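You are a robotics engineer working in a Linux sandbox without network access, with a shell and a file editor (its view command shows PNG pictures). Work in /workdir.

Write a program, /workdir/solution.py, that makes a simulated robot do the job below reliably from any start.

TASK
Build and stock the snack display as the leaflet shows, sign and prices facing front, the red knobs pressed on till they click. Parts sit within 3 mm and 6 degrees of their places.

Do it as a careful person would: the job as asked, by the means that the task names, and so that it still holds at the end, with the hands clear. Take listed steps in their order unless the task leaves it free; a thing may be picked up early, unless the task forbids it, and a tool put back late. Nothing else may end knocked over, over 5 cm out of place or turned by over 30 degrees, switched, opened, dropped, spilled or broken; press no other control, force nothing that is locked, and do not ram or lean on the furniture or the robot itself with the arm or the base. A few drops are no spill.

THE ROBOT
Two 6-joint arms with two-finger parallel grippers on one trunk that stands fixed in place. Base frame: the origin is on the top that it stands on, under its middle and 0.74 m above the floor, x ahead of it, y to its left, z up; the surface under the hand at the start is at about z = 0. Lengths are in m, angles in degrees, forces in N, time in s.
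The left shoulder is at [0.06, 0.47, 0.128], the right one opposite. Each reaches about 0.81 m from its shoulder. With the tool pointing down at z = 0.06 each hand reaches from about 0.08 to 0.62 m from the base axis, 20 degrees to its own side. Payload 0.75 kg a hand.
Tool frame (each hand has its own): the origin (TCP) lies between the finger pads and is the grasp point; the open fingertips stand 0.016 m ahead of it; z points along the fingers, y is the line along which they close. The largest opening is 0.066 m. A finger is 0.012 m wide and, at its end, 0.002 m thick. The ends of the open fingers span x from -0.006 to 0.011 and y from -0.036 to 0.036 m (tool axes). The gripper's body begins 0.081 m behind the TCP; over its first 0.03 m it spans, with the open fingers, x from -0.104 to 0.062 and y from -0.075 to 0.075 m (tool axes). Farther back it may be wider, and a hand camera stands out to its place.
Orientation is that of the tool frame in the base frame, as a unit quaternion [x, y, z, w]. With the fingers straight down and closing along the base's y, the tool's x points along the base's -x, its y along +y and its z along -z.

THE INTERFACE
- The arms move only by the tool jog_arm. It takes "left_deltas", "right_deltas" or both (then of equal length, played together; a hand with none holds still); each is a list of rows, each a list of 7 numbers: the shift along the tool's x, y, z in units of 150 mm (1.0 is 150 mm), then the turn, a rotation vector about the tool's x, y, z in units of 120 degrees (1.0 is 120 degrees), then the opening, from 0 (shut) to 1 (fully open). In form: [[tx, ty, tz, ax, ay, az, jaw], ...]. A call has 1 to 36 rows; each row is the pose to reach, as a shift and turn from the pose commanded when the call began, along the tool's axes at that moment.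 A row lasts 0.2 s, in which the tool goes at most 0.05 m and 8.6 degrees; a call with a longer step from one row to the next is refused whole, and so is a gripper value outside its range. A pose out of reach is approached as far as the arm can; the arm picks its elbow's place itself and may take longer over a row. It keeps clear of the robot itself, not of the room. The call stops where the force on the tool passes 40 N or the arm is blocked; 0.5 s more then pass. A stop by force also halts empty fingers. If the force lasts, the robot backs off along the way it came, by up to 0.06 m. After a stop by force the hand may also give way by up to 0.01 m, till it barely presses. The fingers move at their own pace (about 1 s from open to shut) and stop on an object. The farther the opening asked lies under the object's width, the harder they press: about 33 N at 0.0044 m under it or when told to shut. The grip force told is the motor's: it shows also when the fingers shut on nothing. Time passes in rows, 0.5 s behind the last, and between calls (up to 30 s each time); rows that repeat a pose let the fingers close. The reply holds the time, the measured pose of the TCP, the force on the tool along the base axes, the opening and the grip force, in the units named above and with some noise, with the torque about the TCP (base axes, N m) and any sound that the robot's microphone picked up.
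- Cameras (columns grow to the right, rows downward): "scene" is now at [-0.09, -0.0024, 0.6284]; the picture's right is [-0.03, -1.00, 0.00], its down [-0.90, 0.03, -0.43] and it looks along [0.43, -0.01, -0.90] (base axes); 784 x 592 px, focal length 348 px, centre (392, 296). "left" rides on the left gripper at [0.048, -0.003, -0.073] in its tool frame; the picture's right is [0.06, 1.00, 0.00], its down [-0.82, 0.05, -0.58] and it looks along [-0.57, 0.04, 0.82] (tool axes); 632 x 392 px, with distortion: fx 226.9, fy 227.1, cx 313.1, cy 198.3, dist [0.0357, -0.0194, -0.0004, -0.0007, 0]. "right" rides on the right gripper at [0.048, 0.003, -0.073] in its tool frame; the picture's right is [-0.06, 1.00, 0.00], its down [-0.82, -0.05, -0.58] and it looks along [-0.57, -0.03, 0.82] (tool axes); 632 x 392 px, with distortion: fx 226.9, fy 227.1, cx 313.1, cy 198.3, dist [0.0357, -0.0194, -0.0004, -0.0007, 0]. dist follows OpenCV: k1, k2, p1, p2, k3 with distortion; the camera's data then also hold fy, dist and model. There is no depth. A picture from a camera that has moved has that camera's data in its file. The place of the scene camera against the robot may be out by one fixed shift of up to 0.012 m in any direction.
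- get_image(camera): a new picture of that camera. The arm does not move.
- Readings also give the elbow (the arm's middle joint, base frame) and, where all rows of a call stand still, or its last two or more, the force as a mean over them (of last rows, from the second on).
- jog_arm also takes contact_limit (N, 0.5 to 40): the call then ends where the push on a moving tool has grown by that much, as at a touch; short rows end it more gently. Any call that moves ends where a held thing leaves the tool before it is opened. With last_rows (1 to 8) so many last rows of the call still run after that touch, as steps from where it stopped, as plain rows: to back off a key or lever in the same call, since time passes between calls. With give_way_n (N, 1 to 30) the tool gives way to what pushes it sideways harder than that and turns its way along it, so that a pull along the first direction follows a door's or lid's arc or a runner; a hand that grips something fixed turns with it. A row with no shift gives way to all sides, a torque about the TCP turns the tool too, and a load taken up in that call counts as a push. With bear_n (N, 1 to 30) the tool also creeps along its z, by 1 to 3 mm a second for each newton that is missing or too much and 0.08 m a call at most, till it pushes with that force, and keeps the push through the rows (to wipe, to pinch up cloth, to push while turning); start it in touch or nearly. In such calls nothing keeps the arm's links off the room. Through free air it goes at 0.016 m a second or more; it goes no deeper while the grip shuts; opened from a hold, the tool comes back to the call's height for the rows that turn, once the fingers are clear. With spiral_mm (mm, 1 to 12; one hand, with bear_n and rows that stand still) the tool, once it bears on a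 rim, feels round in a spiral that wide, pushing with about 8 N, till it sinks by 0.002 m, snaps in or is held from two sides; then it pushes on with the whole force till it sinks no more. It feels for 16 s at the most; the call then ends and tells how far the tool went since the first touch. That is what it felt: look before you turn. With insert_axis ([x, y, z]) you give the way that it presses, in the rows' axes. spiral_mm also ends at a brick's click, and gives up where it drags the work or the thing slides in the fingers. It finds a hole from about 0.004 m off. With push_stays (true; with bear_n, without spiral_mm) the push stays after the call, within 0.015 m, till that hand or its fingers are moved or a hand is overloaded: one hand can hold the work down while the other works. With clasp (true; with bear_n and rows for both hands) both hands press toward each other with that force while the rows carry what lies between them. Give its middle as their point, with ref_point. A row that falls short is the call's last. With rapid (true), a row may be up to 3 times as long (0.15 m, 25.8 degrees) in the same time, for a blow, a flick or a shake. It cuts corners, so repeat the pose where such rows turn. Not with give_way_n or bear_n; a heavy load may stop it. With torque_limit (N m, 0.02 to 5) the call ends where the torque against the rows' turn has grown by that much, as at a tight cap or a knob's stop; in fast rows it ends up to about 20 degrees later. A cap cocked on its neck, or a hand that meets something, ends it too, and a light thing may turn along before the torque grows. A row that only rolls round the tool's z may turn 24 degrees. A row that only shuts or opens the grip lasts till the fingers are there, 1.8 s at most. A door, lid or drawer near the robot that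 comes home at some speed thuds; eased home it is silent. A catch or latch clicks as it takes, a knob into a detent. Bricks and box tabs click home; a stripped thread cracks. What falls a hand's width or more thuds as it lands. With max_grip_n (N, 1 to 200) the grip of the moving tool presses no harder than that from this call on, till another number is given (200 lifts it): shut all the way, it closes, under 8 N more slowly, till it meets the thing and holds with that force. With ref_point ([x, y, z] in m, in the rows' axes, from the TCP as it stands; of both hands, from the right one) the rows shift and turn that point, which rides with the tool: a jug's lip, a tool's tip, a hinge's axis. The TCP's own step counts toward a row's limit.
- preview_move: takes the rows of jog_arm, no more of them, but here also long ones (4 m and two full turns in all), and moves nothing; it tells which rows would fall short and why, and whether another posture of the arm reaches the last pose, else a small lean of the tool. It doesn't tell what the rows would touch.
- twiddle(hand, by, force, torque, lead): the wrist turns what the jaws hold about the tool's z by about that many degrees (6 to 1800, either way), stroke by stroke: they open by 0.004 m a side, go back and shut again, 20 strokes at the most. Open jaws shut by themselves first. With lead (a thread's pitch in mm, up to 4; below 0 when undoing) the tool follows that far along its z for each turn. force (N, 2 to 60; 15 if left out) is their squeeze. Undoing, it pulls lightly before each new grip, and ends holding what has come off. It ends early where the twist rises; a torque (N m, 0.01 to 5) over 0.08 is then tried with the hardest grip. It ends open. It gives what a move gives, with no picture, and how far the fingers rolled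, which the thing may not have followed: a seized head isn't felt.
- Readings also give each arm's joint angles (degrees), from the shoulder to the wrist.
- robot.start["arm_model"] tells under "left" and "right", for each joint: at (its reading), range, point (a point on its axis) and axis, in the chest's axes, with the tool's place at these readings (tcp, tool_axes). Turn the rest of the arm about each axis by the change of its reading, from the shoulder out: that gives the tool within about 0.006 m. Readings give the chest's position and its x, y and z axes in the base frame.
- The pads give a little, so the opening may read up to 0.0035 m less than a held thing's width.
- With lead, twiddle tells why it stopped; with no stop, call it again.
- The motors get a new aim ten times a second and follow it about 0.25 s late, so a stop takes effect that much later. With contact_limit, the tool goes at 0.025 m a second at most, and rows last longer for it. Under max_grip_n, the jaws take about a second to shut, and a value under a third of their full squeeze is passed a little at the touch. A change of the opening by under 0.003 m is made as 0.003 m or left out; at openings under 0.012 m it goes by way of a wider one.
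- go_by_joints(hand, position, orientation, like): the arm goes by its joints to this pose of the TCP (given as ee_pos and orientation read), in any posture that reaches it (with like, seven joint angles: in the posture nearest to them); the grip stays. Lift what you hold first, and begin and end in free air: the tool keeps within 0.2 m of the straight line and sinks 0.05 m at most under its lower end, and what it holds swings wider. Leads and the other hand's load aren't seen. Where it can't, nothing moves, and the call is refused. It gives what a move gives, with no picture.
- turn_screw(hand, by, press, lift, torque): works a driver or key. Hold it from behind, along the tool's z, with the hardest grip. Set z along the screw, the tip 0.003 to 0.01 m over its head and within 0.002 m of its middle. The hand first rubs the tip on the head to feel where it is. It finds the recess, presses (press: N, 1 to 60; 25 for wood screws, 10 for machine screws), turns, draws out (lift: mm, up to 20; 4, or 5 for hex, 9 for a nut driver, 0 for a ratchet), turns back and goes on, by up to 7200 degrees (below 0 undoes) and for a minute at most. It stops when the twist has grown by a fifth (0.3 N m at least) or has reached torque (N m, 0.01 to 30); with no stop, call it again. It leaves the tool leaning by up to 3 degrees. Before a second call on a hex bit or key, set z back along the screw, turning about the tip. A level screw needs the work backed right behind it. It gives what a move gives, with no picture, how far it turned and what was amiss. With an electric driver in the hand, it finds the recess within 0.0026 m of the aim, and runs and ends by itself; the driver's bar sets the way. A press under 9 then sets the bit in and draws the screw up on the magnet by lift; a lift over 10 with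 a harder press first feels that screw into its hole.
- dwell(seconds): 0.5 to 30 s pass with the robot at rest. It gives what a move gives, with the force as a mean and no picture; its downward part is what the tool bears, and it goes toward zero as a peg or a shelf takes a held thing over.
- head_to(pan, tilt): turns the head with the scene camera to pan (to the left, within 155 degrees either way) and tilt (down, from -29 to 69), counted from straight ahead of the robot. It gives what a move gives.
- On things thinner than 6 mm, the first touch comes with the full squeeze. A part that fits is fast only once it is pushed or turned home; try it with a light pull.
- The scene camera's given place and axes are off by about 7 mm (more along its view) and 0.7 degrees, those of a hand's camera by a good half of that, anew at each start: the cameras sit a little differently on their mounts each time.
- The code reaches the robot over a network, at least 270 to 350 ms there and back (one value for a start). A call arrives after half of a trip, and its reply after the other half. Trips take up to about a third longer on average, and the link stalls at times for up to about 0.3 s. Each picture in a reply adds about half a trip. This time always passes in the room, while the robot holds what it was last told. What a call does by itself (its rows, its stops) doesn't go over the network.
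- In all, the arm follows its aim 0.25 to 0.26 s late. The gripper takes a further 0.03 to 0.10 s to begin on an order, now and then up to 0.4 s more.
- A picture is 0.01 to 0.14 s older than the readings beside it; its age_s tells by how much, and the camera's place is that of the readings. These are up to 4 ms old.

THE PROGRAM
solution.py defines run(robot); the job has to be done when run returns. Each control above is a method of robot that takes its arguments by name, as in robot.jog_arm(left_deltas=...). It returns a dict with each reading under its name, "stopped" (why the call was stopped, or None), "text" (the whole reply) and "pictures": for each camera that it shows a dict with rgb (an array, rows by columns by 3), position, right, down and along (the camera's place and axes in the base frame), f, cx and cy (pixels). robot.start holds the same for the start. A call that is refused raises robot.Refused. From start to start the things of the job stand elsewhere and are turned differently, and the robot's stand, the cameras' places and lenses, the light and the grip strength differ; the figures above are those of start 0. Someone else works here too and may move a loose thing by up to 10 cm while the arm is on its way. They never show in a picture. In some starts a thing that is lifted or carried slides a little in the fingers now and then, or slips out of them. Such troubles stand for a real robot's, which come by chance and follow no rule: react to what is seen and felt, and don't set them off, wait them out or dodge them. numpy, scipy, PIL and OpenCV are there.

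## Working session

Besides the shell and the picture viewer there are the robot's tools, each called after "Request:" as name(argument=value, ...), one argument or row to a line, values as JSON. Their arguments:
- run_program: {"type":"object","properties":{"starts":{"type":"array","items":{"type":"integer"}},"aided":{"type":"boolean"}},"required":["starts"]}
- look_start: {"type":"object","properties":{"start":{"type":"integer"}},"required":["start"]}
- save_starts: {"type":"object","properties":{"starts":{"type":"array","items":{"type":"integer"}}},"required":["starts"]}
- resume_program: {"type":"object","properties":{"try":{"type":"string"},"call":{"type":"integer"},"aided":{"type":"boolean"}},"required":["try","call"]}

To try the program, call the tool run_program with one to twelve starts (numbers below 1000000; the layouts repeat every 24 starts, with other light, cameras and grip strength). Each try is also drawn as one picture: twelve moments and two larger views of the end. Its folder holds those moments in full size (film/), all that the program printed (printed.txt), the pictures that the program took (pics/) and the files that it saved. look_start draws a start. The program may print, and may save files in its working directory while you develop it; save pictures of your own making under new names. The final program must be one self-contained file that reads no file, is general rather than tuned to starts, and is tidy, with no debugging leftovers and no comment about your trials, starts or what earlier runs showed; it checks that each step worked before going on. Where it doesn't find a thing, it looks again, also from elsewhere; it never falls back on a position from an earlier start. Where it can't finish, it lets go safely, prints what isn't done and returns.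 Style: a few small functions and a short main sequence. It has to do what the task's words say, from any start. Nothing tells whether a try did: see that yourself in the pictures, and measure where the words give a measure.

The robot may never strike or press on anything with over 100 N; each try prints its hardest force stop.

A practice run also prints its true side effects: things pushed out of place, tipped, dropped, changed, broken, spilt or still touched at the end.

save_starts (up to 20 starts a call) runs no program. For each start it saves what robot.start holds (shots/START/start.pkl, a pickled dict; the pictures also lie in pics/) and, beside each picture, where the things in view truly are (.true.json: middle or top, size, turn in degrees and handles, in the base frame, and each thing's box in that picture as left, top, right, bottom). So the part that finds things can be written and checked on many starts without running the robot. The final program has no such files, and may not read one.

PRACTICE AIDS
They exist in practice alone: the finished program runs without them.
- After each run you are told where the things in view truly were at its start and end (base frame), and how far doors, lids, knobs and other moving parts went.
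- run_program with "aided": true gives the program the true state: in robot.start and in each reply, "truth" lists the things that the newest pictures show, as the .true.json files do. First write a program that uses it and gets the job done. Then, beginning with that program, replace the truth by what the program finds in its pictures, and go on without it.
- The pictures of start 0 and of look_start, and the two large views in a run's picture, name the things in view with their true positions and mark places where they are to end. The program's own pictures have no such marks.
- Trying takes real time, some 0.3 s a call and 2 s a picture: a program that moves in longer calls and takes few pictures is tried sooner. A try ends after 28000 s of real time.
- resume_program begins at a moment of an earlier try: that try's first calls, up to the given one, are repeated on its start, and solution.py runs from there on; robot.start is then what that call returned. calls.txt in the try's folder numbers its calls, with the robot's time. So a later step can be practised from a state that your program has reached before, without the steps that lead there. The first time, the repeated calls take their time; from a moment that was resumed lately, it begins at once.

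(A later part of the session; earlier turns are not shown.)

View /workdir/v/a.png

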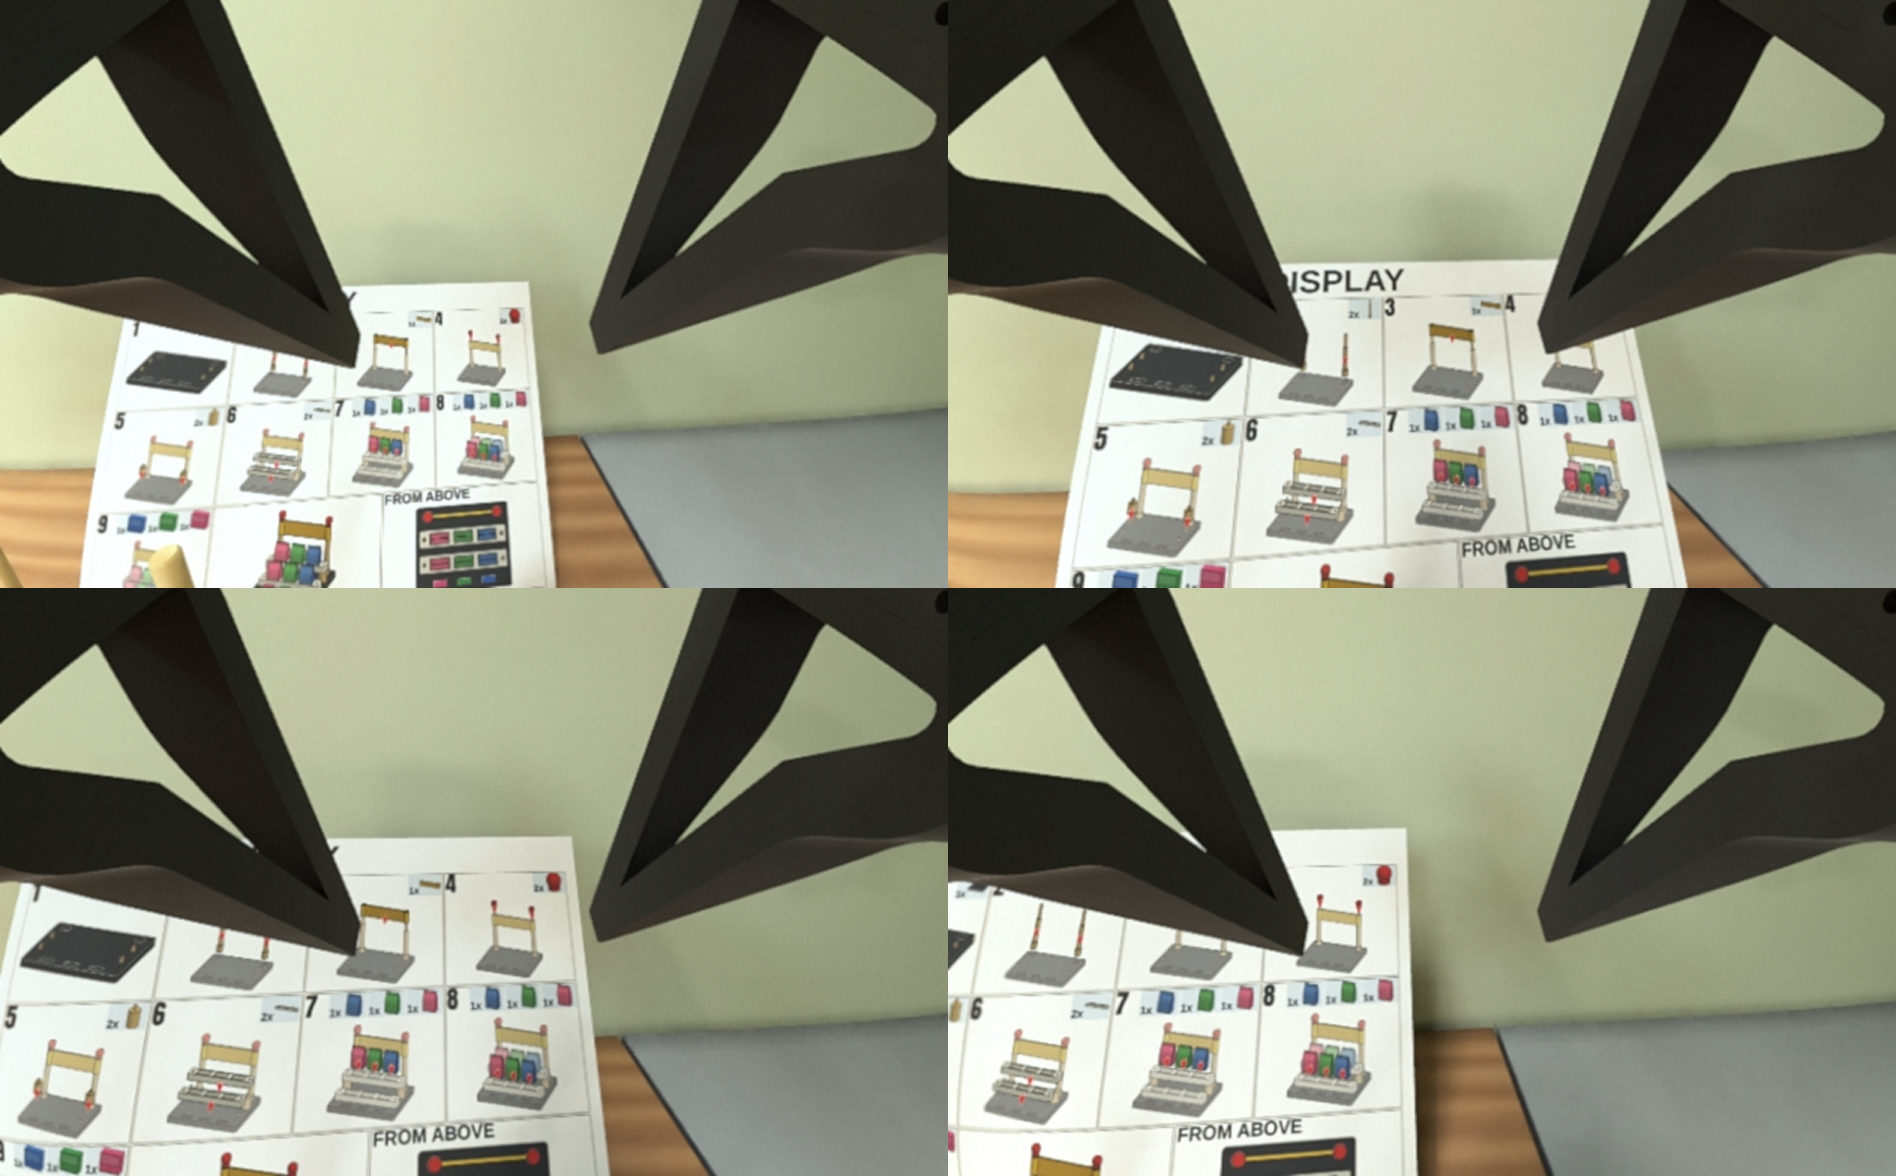

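```bash
cd /workdir; cat > leaf.py <<'EOF'
import pickle, numpy as np, cv2
ims=[]
for s in range(24):
    d=pickle.load(open(f'shots/{s}/start.pkl','rb'))
    im=d['pictures']['scene']['rgb'][:,:,::-1].copy()
    hsv=cv2.cvtColor(im,cv2.COLOR_BGR2HSV)
    p=d['pictures']['scene']
    # approximate leaflet region
    def pr(P):
        v=np.array(P)-p['position']; z=v@p['along']; return p['cx']+p['f']*(v@p['right'])/z, p['cy']+p['f']*(v@p['down'])/z
    u,v=pr([0.6,-0.29,0.13])
    M=np.float32([[1.6,0,240-1.6*u],[0,1.6,170-1.6*v]])
    c=cv2.warpAffine(im,M,(480,340),flags=cv2.INTER_CUBIC)
    c=np.clip(c*(230/np.percentile(c,97)),0,255).astype(np.uint8)
    cv2.putText(c,str(s),(10,30),0,1,(0,0,255),2)
    ims.append(c)
for g in range(2):
    cv2.imwrite(f'v/leaf{g}.jpg',np.vstack([np.hstack(ims[g*12+i:g*12+i+4]) for i in (0,4,8)]),[1,92])
EOF
python3 leaf.py
```

```text
(no output)
```

View /workdir/v/leaf0.jpg

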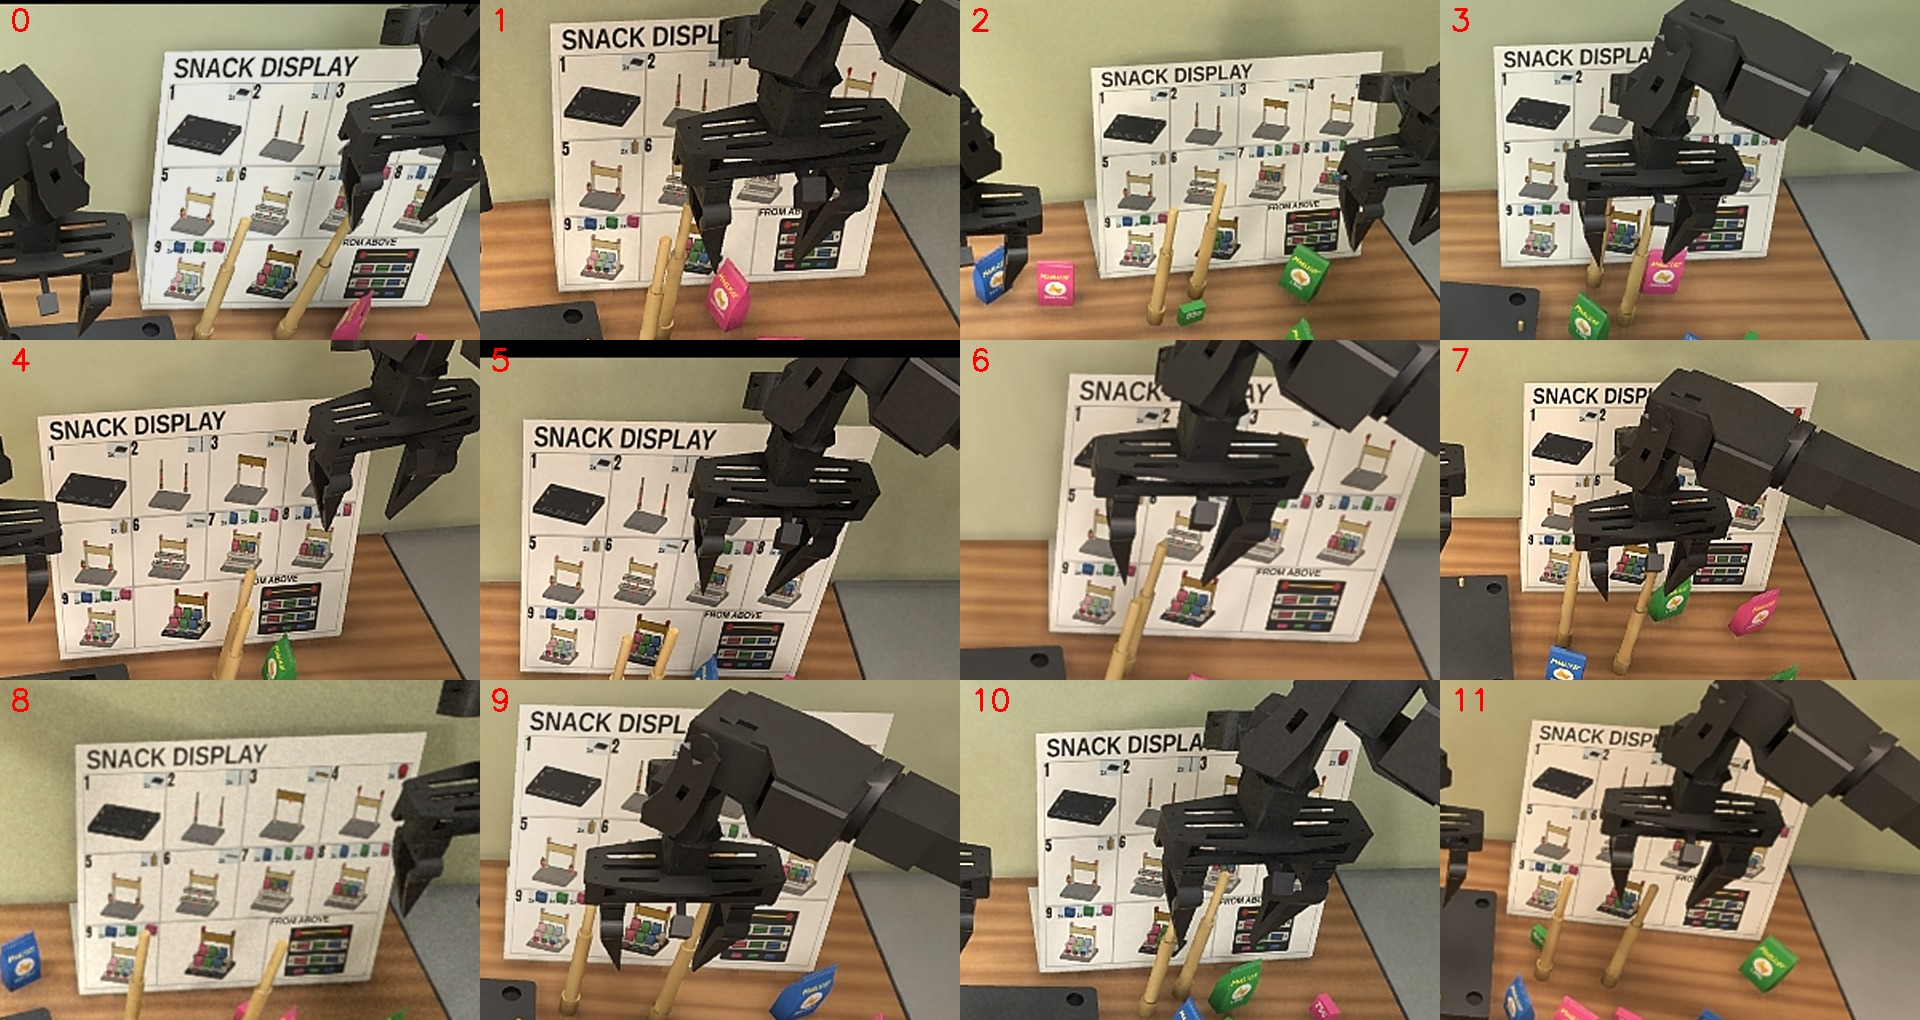

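View /workdir/v/leaf1.jpg

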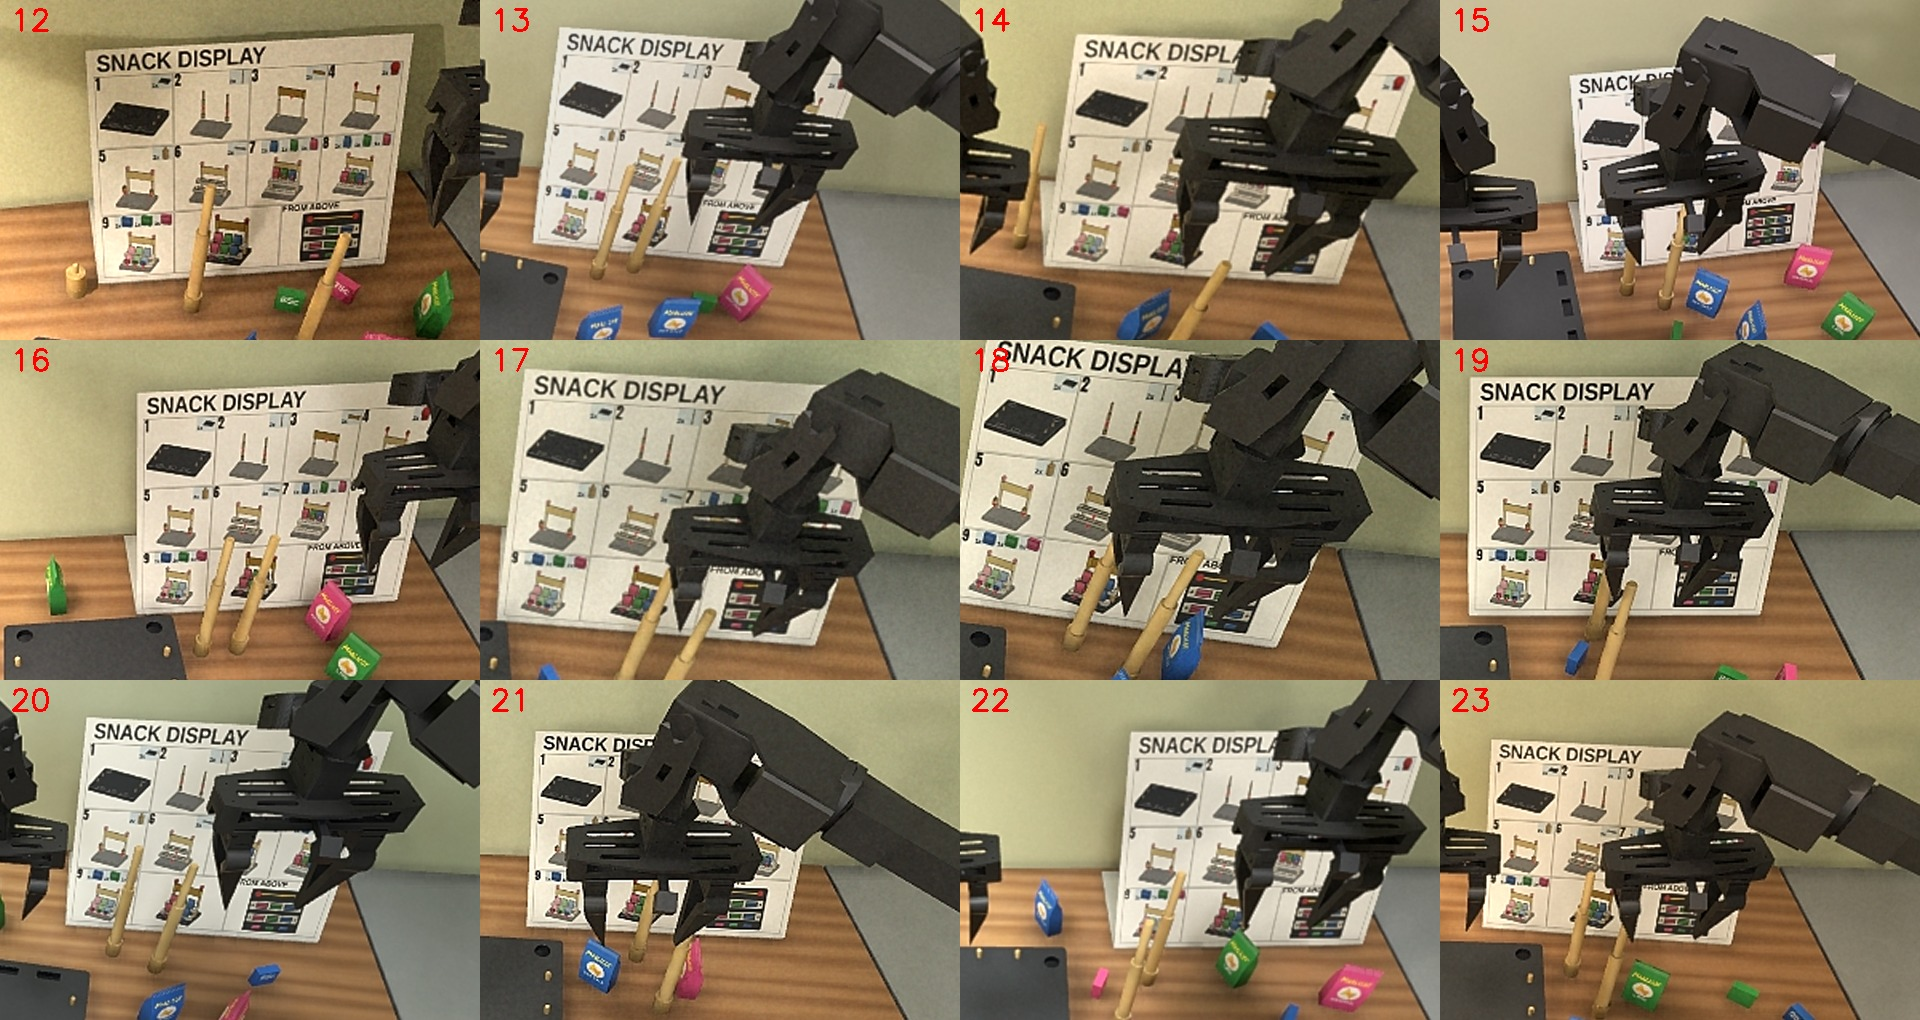

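```bash
cd /workdir
mkdir -p exp; cat > exp/base.py <<'EOF'
import json, time
import numpy as np
from scipy.spatial.transform import Rotation as Rot

SIDE = {'left': 1.0, 'right': -1.0}
UP, FORE, HAND, BEND = np.hypot(0.3, 0.06), 0.3, 0.1998, np.arctan2(0.06, 0.3)
LOW = np.radians([-175, -104, 2, -175, -105, -175]); HIGH = np.radians([175, 70, 178, 175, 126, 175])

def rx(a): c, s = np.cos(a), np.sin(a); return np.array([[1, 0, 0], [0, c, -s], [0, s, c]])
def ry(a): c, s = np.cos(a), np.sin(a); return np.array([[c, 0, s], [0, 1, 0], [-s, 0, c]])
def rz(a): c, s = np.cos(a), np.sin(a); return np.array([[c, -s, 0], [s, c, 0], [0, 0, 1]])
def pose(R=np.eye(3), p=(0, 0, 0)):
    T = np.eye(4); T[:3, :3] = R; T[:3, 3] = p; return T
def inv(T): return pose(T[:3, :3].T, -T[:3, :3].T @ T[:3, 3])
def rotvec(R): return Rot.from_matrix(R).as_rotvec()
def rotmat(w): return Rot.from_rotvec(w).as_matrix()

def fk(h, q):
    s = -SIDE[h]
    sh = np.array([0.06, 0.47 * SIDE[h], 0.128])
    R = rz(s * q[0]) @ ry(q[1])
    el = sh + R @ [0.06, 0, 0.3]
    R = R @ ry(q[2])
    wr = el + R[:, 2] * FORE
    R = R @ rz(s * q[3]) @ ry(q[4]) @ rz(s * q[5])
    return pose(R, wr + R[:, 2] * HAND)

def ik(h, T):
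    s = -SIDE[h]
    w = T[:3, 3] - HAND * T[:3, 2] - [0.06, 0.47 * SIDE[h], 0.128]
    a = np.arctan2(w[1], w[0]); r = np.hypot(w[0], w[1]); d = np.linalg.norm(w)
    c = (d * d - UP ** 2 - FORE ** 2) / (2 * UP * FORE)
    if abs(c) > 1: return None
    e = np.arccos(c)
    u = np.arctan2(r, w[2]) - np.arctan2(FORE * np.sin(e), UP + FORE * c)
    M = (rz(a) @ ry(u + e)).T @ T[:3, :3]
    return np.array([s * a, u - BEND, e + BEND, s * np.arctan2(M[1, 2], M[0, 2]), np.arccos(np.clip(M[2, 2], -1, 1)), s * np.arctan2(M[2, 1], -M[2, 0])])

DOWN = ry(np.pi)
def tool(p, yaw=0, pitch=0, roll=0):
    return pose(rz(np.radians(yaw)) @ ry(-np.radians(pitch)) @ DOWN @ rz(np.radians(roll)), p)

class Rig:
    def __init__(s, robot):
        s.r = robot; s.last = robot.start; s.log = []; s.n = 0
        s.cmd = {h: s.read(h) for h in SIDE}; s.jaw = {h: 1.0 for h in SIDE}
    def read(s, h): return pose(Rot.from_quat(s.last[h + '_orientation']).as_matrix(), s.last[h + '_ee_pos'])
    def note(s, **k):
        s.log.append(dict(k, cmd={h: s.cmd[h].tolist() for h in SIDE}, read={a: b for a, b in s.last.items() if a not in ('pictures', 'arm_model')}))
    def move(s, h, T, jaw=None, step=0.03, turn=7, hold=1, **kw):
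        if jaw is not None: s.jaw[h] = jaw
        D = inv(s.cmd[h]) @ T; d = D[:3, 3]; w = np.degrees(rotvec(D[:3, :3]))
        n = int(min(36 - hold, max(1, np.ceil(np.linalg.norm(d) / step), np.ceil(np.linalg.norm(w) / turn))))
        rows = [list(d * k / n / 0.15) + list(w * k / n / 120) + [s.jaw[h]] for k in list(range(1, n + 1)) + [n] * hold]
        s.last = s.r.jog_arm(**{h + '_deltas': rows}, **kw); s.cmd[h] = T.copy()
        if s.last['stopped']: print('STOP', s.last['stopped'])
        s.note(kind='move', hand=h)
        return s.last
    def look(s, c, tag=''):
        r = s.r.get_image(camera=c); s.n += 1
        s.note(kind='look', cam=c, tag=tag, truth=r.get('truth'))
        return r['pictures'][c]
    def save(s): json.dump(s.log, open('log.json', 'w'))
EOF
python3 - <<'EOF'
import sys; sys.path.insert(0,'exp')
from base import *
import pickle
for s in (0,8,12,16):
    d=pickle.load(open(f'shots/{s}/start.pkl','rb'))
    for h in SIDE:
        m=d['arm_model'][h]; q=np.radians(np.delete(m['at'],2)); T=fk(h,q)
        print(h,np.degrees(q).round(1),(T[:3,3]-d[h+'_ee_pos']).round(4), np.degrees(rotvec(T[:3,:3].T@Rot.from_quat(d[h+'_orientation']).as_matrix())).round(2), np.degrees(ik(h,T)-q).round(3), d['chest position'])
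        p=d['pictures'][h]; C=inv(T)@pose(np.array([p['right'],p['down'],p['along']]).T,p['position']); print(C[:3].round(4).tolist())
print(np.degrees(ik('right',tool([0.45,-0.24,0.29],0,40))))
EOF
cat > exp/e1.py <<'EOF'
def run(robot):
    g = Rig(robot)
    g.move('right', tool([0.30, -0.15, 0.30]))
    g.move('right', tool([0.25, -0.45, 0.30]))
    P = np.array([0.359, 0.072, 0.02])
    g.move('left', tool([0.3, 0.2, 0.2]))
    for (dx, dy, z, yaw, pitch, roll) in [(0,0,.2,0,0,0),(0,0,.15,0,0,0),(0.03,0,.1,0,0,0),(0,0.08,.1,0,0,0),(0.05,0.09,.07,0,0,0),(-0.05,0.06,.06,0,0,0),(-0.06,0.0,.06,0,0,0),(0,0,.16,0,-20,0),(-0.1,0,.12,0,20,0),(-0.14,0.05,.08,0,40,0),
            (0,0,.16,-45,0,0),(0,0,.16,-90,0,0),(0,0.05,.12,-90,20,0),(0,0.12,.08,-90,45,0),(0,0,.16,-90,0,0),(0,0,.16,-135,0,0),(0,0,.16,-180,0,0),(0,0,.16,-90,0,0),(0,0,.16,0,0,0),(0,0,.16,45,0,0),(0,0,.16,90,0,0),(0,0,.16,0,0,0)]:
        g.move('left', tool([P[0]+dx, P[1]+dy, z], yaw, pitch, roll), hold=3)
        g.look('left')
    T0 = tool([P[0], P[1], 0.16])
    for ax in range(3):
        for k in [1,2,3,4,5,6,7,8,7,6,5,4,3,2,1,0,-1,-2,-3,-4,-2,0]:
            T = T0.copy(); T[ax, 3] += 0.002*k
            g.move('left', T)
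    g.move('left', tool([0.25, 0.45, 0.30]))
    robot.head_to(pan=0, tilt=58); g.look('scene')
    g.save()
EOF
cat exp/base.py exp/e1.py > solution.py
```

```text
left [ 63.5  37.7  35.6   0.  107.5  63.4] [ 0.     -0.0003 -0.0002] [ 0.04 -0.05 -0.01] [ 0.  0. -0. -0.  0.  0.] [-0.0, 0.0001, 0.128]
[[0.0609, -0.8164, -0.5742, 0.0477], [0.9982, 0.0492, 0.0357, -0.0028], [-0.0009, -0.5753, 0.818, -0.0724]]
right [21.  -3.7 89.5  0.2 94.7 20.8] [ 0.0002  0.     -0.0001] [ 0.03 -0.07 -0.01] [ 0. -0.  0. -0.  0.  0.] [-0.0, 0.0001, 0.128]
[[-0.0607, -0.8164, -0.5744, 0.0486], [0.9982, -0.0502, -0.0343, 0.0022], [-0.0008, -0.5755, 0.8178, -0.0743]]
left [ 1.000e-01 -2.900e+00  8.170e+01 -1.000e-01  1.018e+02 -1.000e-01] [ 0.0004 -0.     -0.0001] [-0.04 -0.06 -0.01] [ 0.  0. -0.  0.  0.  0.] [0.0001, 0.0001, 0.128]
[[0.0613, -0.8156, -0.5753, 0.0481], [0.9982, 0.0498, 0.0356, -0.0024], [-0.0004, -0.5763, 0.8172, -0.0724]]
right [ 1.990e+01 -1.680e+01  9.480e+01  1.000e-01  1.024e+02  1.980e+01] [ 0.0003 -0.0002  0.0001] [-0.03 -0.04  0.03] [ 0. -0.  0. -0.  0. -0.] [0.0001, 0.0001, 0.128]
[[-0.0599, -0.8158, -0.5753, 0.0471], [0.9982, -0.0493, -0.0339, 0.0031], [-0.0007, -0.5763, 0.8172, -0.0737]]
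left [-0.1 -3.9 99.1  0.  85.4 -0.2] [ 0.0007 -0.0001  0.    ] [-0.04 -0.1  -0.04] [-0.  0.  0. -0. -0. -0.] [-0.0001, 0.0, 0.1278]
[[0.0607, -0.8164, -0.5743, 0.0489], [0.9982, 0.0489, 0.036, -0.0028], [-0.0011, -0.5754, 0.8179, -0.0722]]
right [ 2.400e+01 -1.950e+01  9.160e+01 -1.000e-01  1.083e+02  2.390e+01] [0.0002 0.0001 0.0001] [0.07 0.02 0.02] [-0.  0. -0. -0.  0. -0.] [-0.0001, 0.0, 0.1278]
[[-0.0603, -0.8165, -0.5744, 0.0483], [0.9982, -0.0498, -0.0341, 0.0035], [-0.0008, -0.5753, 0.818, -0.074]]
left [-0.1 -3.7 88.   0.  96.2 -0.2] [ 0.0005 -0.0001  0.0001] [-0.04 -0.04 -0.01] [-0.  0.  0. -0. -0. -0.] [0.0, 0.0001, 0.1279]
[[0.0608, -0.8159, -0.5751, 0.0487], [0.9982, 0.0504, 0.0341, -0.0027], [0.0011, -0.576, 0.8174, -0.0724]]
right [ 21.3 -11.   94.9  -0.1  96.5  21. ] [ 0.0002  0.0002 -0.0001] [ 0.08  0.   -0.01] [ 0. -0.  0.  0. -0.  0.] [0.0, 0.0001, 0.1279]
[[-0.0603, -0.8158, -0.5752, 0.0485], [0.9982, -0.0488, -0.0353, 0.0034], [0.0008, -0.5763, 0.8172, -0.0738]]
[ 41.3252389   -2.17123924  89.6880479  -28.3625172   63.31576316
  47.59109336]
```

Request:
run_program(
  starts=[9],
)

```text
start 9: the program ran to its end; ended at 167 s after 116 calls; force stops 0; side effects: none; picture: runs/005_start9/film.png
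truly, at the start (base frame, m): display plinth middle [0.359, 0.072, 0.018], turned -91.0 degrees; riser middle [0.164, 0.288, 0.027], turned -64.0 degrees; bag shelf middle [0.318, 0.401, 0.012], turned -86.0 degrees; pink mini bag middle [0.322, -0.352, 0.04], turned -80.0 degrees; green mini bag middle [0.096, 0.022, 0.04], turned -82.0 degrees; blue mini bag middle [0.238, -0.257, 0.04], turned -76.0 degrees; sign mast middle [0.43, -0.103, 0.104], turned -95.0 degrees; riser middle [0.464, 0.318, 0.027], turned 145.0 degrees; bag shelf middle [0.402, 0.378, 0.012], turned -90.0 degrees; pink mini bag middle [0.355, -0.442, 0.04], turned -10.0 degrees; green mini bag middle [0.126, -0.105, 0.04], turned -55.0 degrees; blue mini bag middle [0.44, -0.394, 0.04], turned 117.0 degrees; sign mast middle [0.415, -0.216, 0.104], turned -66.0 degrees; header sign middle [0.612, 0.399, 0.028], turned 91.0 degrees; pink price tag middle [0.269, -0.115, 0.016], turned -48.0 degrees; green price tag middle [0.169, 0.224, 0.016], turned 73.0 degrees
truly, at the end (base frame, m): display plinth middle [0.359, 0.072, 0.018], turned -91.0 degrees; riser middle [0.164, 0.288, 0.027], turned -64.0 degrees; bag shelf middle [0.318, 0.401, 0.012], turned -86.0 degrees; pink mini bag middle [0.322, -0.352, 0.04], turned -80.0 degrees; green mini bag middle [0.096, 0.022, 0.04], turned -82.0 degrees; blue mini bag middle [0.238, -0.257, 0.04], turned -76.0 degrees; sign mast middle [0.43, -0.103, 0.104], turned -95.0 degrees; riser middle [0.464, 0.318, 0.027], turned 145.0 degrees; bag shelf middle [0.402, 0.378, 0.012], turned -90.0 degrees; pink mini bag middle [0.355, -0.442, 0.04], turned -10.0 degrees; green mini bag middle [0.126, -0.105, 0.04], turned -55.0 degrees; blue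 mini bag middle [0.44, -0.394, 0.04], turned 117.0 degrees; sign mast middle [0.415, -0.216, 0.104], turned -66.0 degrees; header sign middle [0.612, 0.399, 0.028], turned 91.0 degrees; pink price tag middle [0.269, -0.115, 0.016], turned -48.0 degrees; green price tag middle [0.169, 0.224, 0.016], turned 73.0 degrees
```

```bash
ls /workdir/runs
```

```text
002_start1
004_start9
005_start9
```

```bash
cd /workdir/runs/005_start9; ls -la --time-style=full-iso . | head -12; ls pics/*.png | tr '\n' ' '; python3 -c "
import cv2, numpy as np, glob
F=sorted(glob.glob('pics/*_left.png'))[1:]
ims=[cv2.imread(f) for f in F]
sel=[0,2,4,5,6,9,11,13,16]
cv2.imwrite('/workdir/v/a.jpg',np.vstack([np.hstack([ims[j] for j in sel[i:i+3]]) for i in (0,3,6)]),[1,93])
"
cd /workdir; python3 - <<'EOF'
import sys; sys.path.insert(0,'exp')
from base import *
np.set_printoptions(suppress=True,linewidth=200)
L=json.load(open('runs/005_start9/log.json'))
for e in [e for e in L if e['kind']=='move' and e['hand']=='left'][1:68]:
    C=np.array(e['cmd']['left']); r=e['read']; q=np.delete(r['left_joint angles'],2)
    print((C[:3,3]*1000).round(0), ((np.array(r['left_ee_pos'])-C[:3,3])*1000).round(1), (q-np.degrees(ik('left',C))).round(1), r['left_contact_force'])
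EOF
```

```text
total 1564
drwxr-xr-x 4 agent agent    4096 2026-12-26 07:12:36.198560648 +0000 .
drwxr-xr-x 5 agent agent    4096 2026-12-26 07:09:13.278569761 +0000 ..
-rw-r--r-- 1 agent agent    2188 1970-01-01 00:00:00.000000000 +0000 calls.txt
drwxr-xr-x 2 agent agent    4096 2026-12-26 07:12:36.182560649 +0000 film
-rw-r--r-- 1 agent agent 1319445 1970-01-01 00:00:00.000000000 +0000 film.png
-rw-r--r-- 1 agent agent  248913 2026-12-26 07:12:23.782561206 +0000 log.json
drwxr-xr-x 2 agent agent    4096 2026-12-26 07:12:23.738652199 +0000 pics
-rw-r--r-- 1 agent agent       0 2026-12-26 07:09:13.813687916 +0000 printed.txt
-rw-r--r-- 1 agent agent    4248 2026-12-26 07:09:13.284929725 +0000 solution.py
pics/000_left.png pics/000_right.png pics/000_scene.png pics/006_left.png pics/008_left.png pics/011_left.png pics/013_left.png pics/016_left.png pics/018_left.png pics/021_left.png pics/024_left.png pics/026_left.png pics/029_left.png pics/031_left.png pics/034_left.png pics/036_left.png pics/039_left.png pics/041_left.png pics/044_left.png pics/046_left.png pics/049_left.png pics/051_left.png pics/054_left.png pics/057_left.png pics/059_left.png pics/142_scene.png [359.  72. 200.] [-0.1  2.3  5.1] [-0.2 -0.6 -0.   0.2  0.3 -0.3] [-5.2, 6.7, -3.9]
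[359.  72. 150.] [ 2.3 -1.7  7.1] [-0.2  0.3 -1.7  0.2  0.9 -0.3] [1.6, -2.2, 3.1]
[389.  72. 100.] [ 0.6 -3.   6.6] [ 0.1 -0.1 -1.1  0.2  0.5 -0. ] [-0.5, -0.5, 1.3]
[359. 152. 100.] [ 0.1 -0.9 -8.9] [ 0.   1.5 -0.6  0.1  0.3 -0.2] [4.6, -4.6, 0.3]
[409. 162.  70.] [-2.3 -1.   4.2] [ 0.2 -0.5 -0.1  0.2  0.4 -0. ] [-3.2, 2.9, -0.6]
[309. 132.  60.] [-0.9  0.2 -7.2] [-0.   1.2 -0.4  0.2  0.3 -0.2] [3.5, -5.0, -1.0]
[299.  72.  60.] [-0.9  2.7  3.6] [-0.1 -0.9  0.9  0.1 -0.3 -0.2] [-2.7, 5.5, -0.8]
[359.  72. 160.] [-1.9  1.1  2.3] [ 0.1 -0.9  1.2 -0.1 -0.6 -0.2] [-6.8, 7.4, -3.0]
[259.  72. 120.] [ 0.1 -0.8 -7.9] [ 0.1  1.7 -0.9 -0.   0.9  0.1] [1.7, -5.7, 0.3]
[219. 122.  80.] [ 25.7 -31.6  18.8] [ -8.6   3.2 -14.2  17.1   2.4 -22.1] [1.6, -5.8, -0.9]
[359.  72. 160.] [ 32.8 -29.3  -6.9] [ -4.   25.4 -44.1   9.1  25.1   1.4] [-3.4, 3.3, -1.9]
[359.  72. 160.] [ 32.8 -29.5 -26. ] [ -4.1  25.1 -39.7   9.4  22.6   0.7] [5.9, -7.1, 0.3]
[359. 122. 120.] [ 22.6 -29.6 -23.7] [ -2.2  13.7 -15.9   6.5  11.9   1.4] [6.1, -4.3, -0.8]
[359. 192.  80.] [ 12.4 -30.9 -18.4] [  1.7  10.  -10.1  -1.7   6.3  11.9] [4.5, -3.0, -1.5]
[359.  72. 160.] [ 33.  -27.2  -6.3] [ -4.3  23.  -39.6   9.4  22.8   0.7] [-5.7, 6.1, -2.1]
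[359.  72. 160.] [ 33.4 -27.8 -21.6] [ -4.2  24.  -38.4   9.2  22.    0.8] [0.7, -1.6, -1.2]
[359.  72. 160.] [ 33.3 -27.6  -8.3] [ -4.2  23.8 -40.8   9.3  23.5   1.1] [-3.9, 3.4, -0.7]
[359.  72. 160.] [ 33.1 -28.2 -19.9] [ -4.2  24.3 -39.4   9.4  22.6   0.7] [5.0, -5.4, 1.8]
[359.  72. 160.] [ 33.2 -28.1  -5.9] [ -4.2  23.8 -41.3   9.4  23.6   0.9] [0.7, -1.0, 1.7]
[359.  72. 160.] [ 32.7 -27.8 -28.2] [ -4.2  24.4 -37.7   9.4  21.7   0.5] [2.8, -1.5, -1.2]
[359.  72. 160.] [ 33.  -27.8 -19.5] [ -4.2  24.  -38.8   9.3  22.3   0.6] [-1.3, 1.6, -1.9]
[359.  72. 160.] [ 33.1 -27.5 -21.6] [ -4.2  24.1 -38.6   9.2  22.3   0.9] [6.4, -7.1, 1.1]
[361.  72. 160.] [ 31.5 -27.8  -6.6] [ -4.   23.4 -40.4   9.2  23.2   1. ] [-1.3, 1.6, -0.1]
[363.  72. 160.] [ 31.  -28.   -5.3] [ -3.9  24.8 -43.5   9.3  24.8   1.3] [-3.9, 3.2, -1.0]
[365.  72. 160.] [ 30.9 -27.   -6.3] [ -3.9  25.3 -44.3   9.4  25.3   1.5] [-3.1, 2.6, -0.8]
[367.  72. 160.] [ 30.6 -26.7  -8.3] [ -4.   25.6 -44.6   9.4  25.4   1.6] [-3.0, 2.3, 0.8]
[369.  72. 160.] [ 28.7 -26.6  -8.3] [ -3.8  25.1 -43.8   9.4  25.    1.8] [-2.9, 1.8, -0.8]
[371.  72. 160.] [ 28.1 -26.8  -7.9] [ -3.7  26.1 -46.    9.5  25.9   2. ] [-0.3, -0.1, 0.6]
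[373.  72. 160.] [ 27.6 -26.2 -11.6] [ -3.7  26.4 -45.9   9.6  25.9   2.1] [-0.2, -0.2, 1.8]
[375.  72. 160.] [ 26.9 -25.4 -14.3] [ -3.6  26.7 -45.9   9.6  25.7   2.1] [-0.8, -0.1, 0.6]
[373.  72. 160.] [ 28.8 -25.2 -14.8] [ -3.8  27.  -46.4   9.6  26.1   1.9] [0.1, -0.1, 0.3]
[371.  72. 160.] [ 30.5 -25.7 -15. ] [ -4.   27.2 -46.8   9.6  26.2   1.8] [0.6, -0.3, -0.4]
[369.  72. 160.] [ 30.8 -25.  -14.7] [ -4.1  27.  -46.3   9.6  26.3   1.7] [-0.9, 1.0, -0.4]
[367.  72. 160.] [ 30.1 -23.9 -26.1] [ -4.2  25.4 -40.5   9.4  23.8   1.3] [-1.6, 0.6, -1.9]
[365.  72. 160.] [ 31.  -25.7 -29.3] [ -4.1  24.3 -37.6   9.4  21.7   1.1] [7.3, -8.4, 1.3]
[363.  72. 160.] [ 30.9 -26.8 -28.7] [ -4.1  24.3 -37.6   9.4  21.7   0.9] [6.4, -7.6, 0.4]
[361.  72. 160.] [ 30.9 -25.8 -28.2] [ -4.2  23.  -35.2   9.3  20.6   0.7] [8.7, -8.7, 3.4]
[359.  72. 160.] [ 31.4 -25.9 -26.8] [ -4.2  22.7 -34.7   9.3  20.3   0.6] [8.4, -9.6, 2.4]
[357.  72. 160.] [ 31.4 -26.2 -28.2] [ -4.3  22.2 -33.5   9.3  19.6   0.4] [8.4, -9.1, 2.3]
[355.  72. 160.] [ 31.3 -26.6 -26.7] [ -4.3  22.  -33.2   9.3  19.6   0.2] [8.8, -9.2, 1.4]
[353.  72. 160.] [ 31.  -26.  -26.5] [ -4.2  21.3 -31.9   9.2  19.    0.1] [7.4, -7.6, 0.8]
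[351.  72. 160.] [ 32.  -26.4 -25.9] [ -4.3  21.4 -32.    9.2  19.   -0.1] [8.2, -9.7, 0.9]
[355.  72. 160.] [ 28.8 -27.1 -18.7] [ -4.   20.6 -32.3   9.2  19.2   0.2] [-4.1, 4.3, -3.3]
[359.  72. 160.] [ 27.5 -26.7  -8.8] [ -3.9  19.9 -33.1   9.2  19.6   0.6] [-6.3, 7.1, -3.7]
[359.  74. 160.] [ 28.7 -27.8  -9. ] [ -3.8  20.3 -33.8   9.2  19.9   0.5] [4.1, -3.8, 2.9]
[359.  76. 160.] [ 29.4 -28.4 -13.3] [ -3.9  20.8 -33.7   9.2  19.8   0.5] [4.1, -5.8, 2.0]
[359.  78. 160.] [ 29.  -28.6 -26.5] [ -3.9  21.3 -31.8   9.2  18.9   0.2] [7.9, -9.1, 2.3]
[359.  80. 160.] [ 28.2 -29.5 -27.2] [ -3.7  21.3 -31.5   9.1  18.7   0.3] [8.6, -9.4, 2.3]
[359.  82. 160.] [ 28.8 -29.  -26.6] [ -3.8  20.8 -30.7   9.1  18.4   0.1] [8.7, -8.7, 1.9]
[359.  84. 160.] [ 29.  -28.7 -26. ] [ -3.8  20.4 -30.    9.   18.1   0.1] [9.2, -9.8, 2.1]
[359.  86. 160.] [ 29.2 -28.6 -26.2] [ -3.9  20.2 -29.4   9.   17.7  -0.1] [8.6, -10.5, 1.6]
[359.  88. 160.] [ 28.7 -29.9 -26.1] [ -3.7  20.  -29.1   9.   17.6  -0. ] [8.6, -10.3, 2.7]
[359.  86. 160.] [ 28.6 -27.6 -25.7] [ -3.9  19.7 -28.5   9.   17.4  -0.2] [-1.6, 2.6, -2.9]
[359.  84. 160.] [ 29.1 -25.9 -20.9] [ -4.   19.2 -28.8   9.   17.6  -0.2] [-2.5, 3.5, -3.7]
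[359.  82. 160.] [ 29.5 -26.  -12.9] [ -4.1  18.7 -29.7   9.   17.9  -0.1] [-4.8, 6.6, -3.1]
[359.  80. 160.] [ 29.7 -25.3  -6.6] [ -4.1  18.4 -30.3   9.   18.3  -0. ] [-6.0, 7.7, -2.3]
[359.  78. 160.] [ 30.5 -25.3  -5.8] [ -4.2  19.  -31.7   9.   19.1   0. ] [-6.9, 7.6, -2.9]
[359.  76. 160.] [ 30.  -25.   -5.9] [ -4.1  19.  -31.8   9.   19.1   0.2] [-7.7, 9.1, -3.1]
[359.  74. 160.] [ 29.2 -25.3  -6.7] [ -4.   19.3 -32.3   9.   19.3   0.4] [-6.5, 8.4, -3.5]
[359.  72. 160.] [ 29.7 -25.2  -5.6] [ -4.1  20.  -34.    9.1  20.1   0.5] [-6.7, 8.3, -2.3]
[359.  70. 160.] [ 30.2 -25.5  -6.1] [ -4.1  20.7 -35.3   9.1  20.6   0.7] [2.8, -2.0, 1.4]
[359.  68. 160.] [ 30.4 -24.5  -6.2] [ -4.2  21.2 -36.3   9.2  21.2   0.7] [-5.9, 7.2, -2.5]
[359.  66. 160.] [ 30.3 -25.1  -6.8] [ -4.2  22.5 -38.9   9.3  22.5   1. ] [-5.8, 7.0, -1.1]
[359.  64. 160.] [ 31.4 -25.7  -3.8] [ -4.2  25.3 -45.3   9.5  25.3   1.6] [0.1, 1.2, 0.3]
[359.  68. 160.] [ 29.4 -28.5 -27.8] [ -3.9  25.4 -40.1   9.5  23.    1.3] [6.6, -7.1, 0.6]
[359.  72. 160.] [ 27.9 -28.6 -27.1] [ -3.8  22.8 -34.8   9.3  20.4   0.7] [7.9, -9.5, 2.5]
[359.  72. 162.] [ 29.  -27.5 -19.7] [ -3.9  22.5 -35.9   9.3  21.    0.7] [-3.2, 3.5, -1.9]
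```

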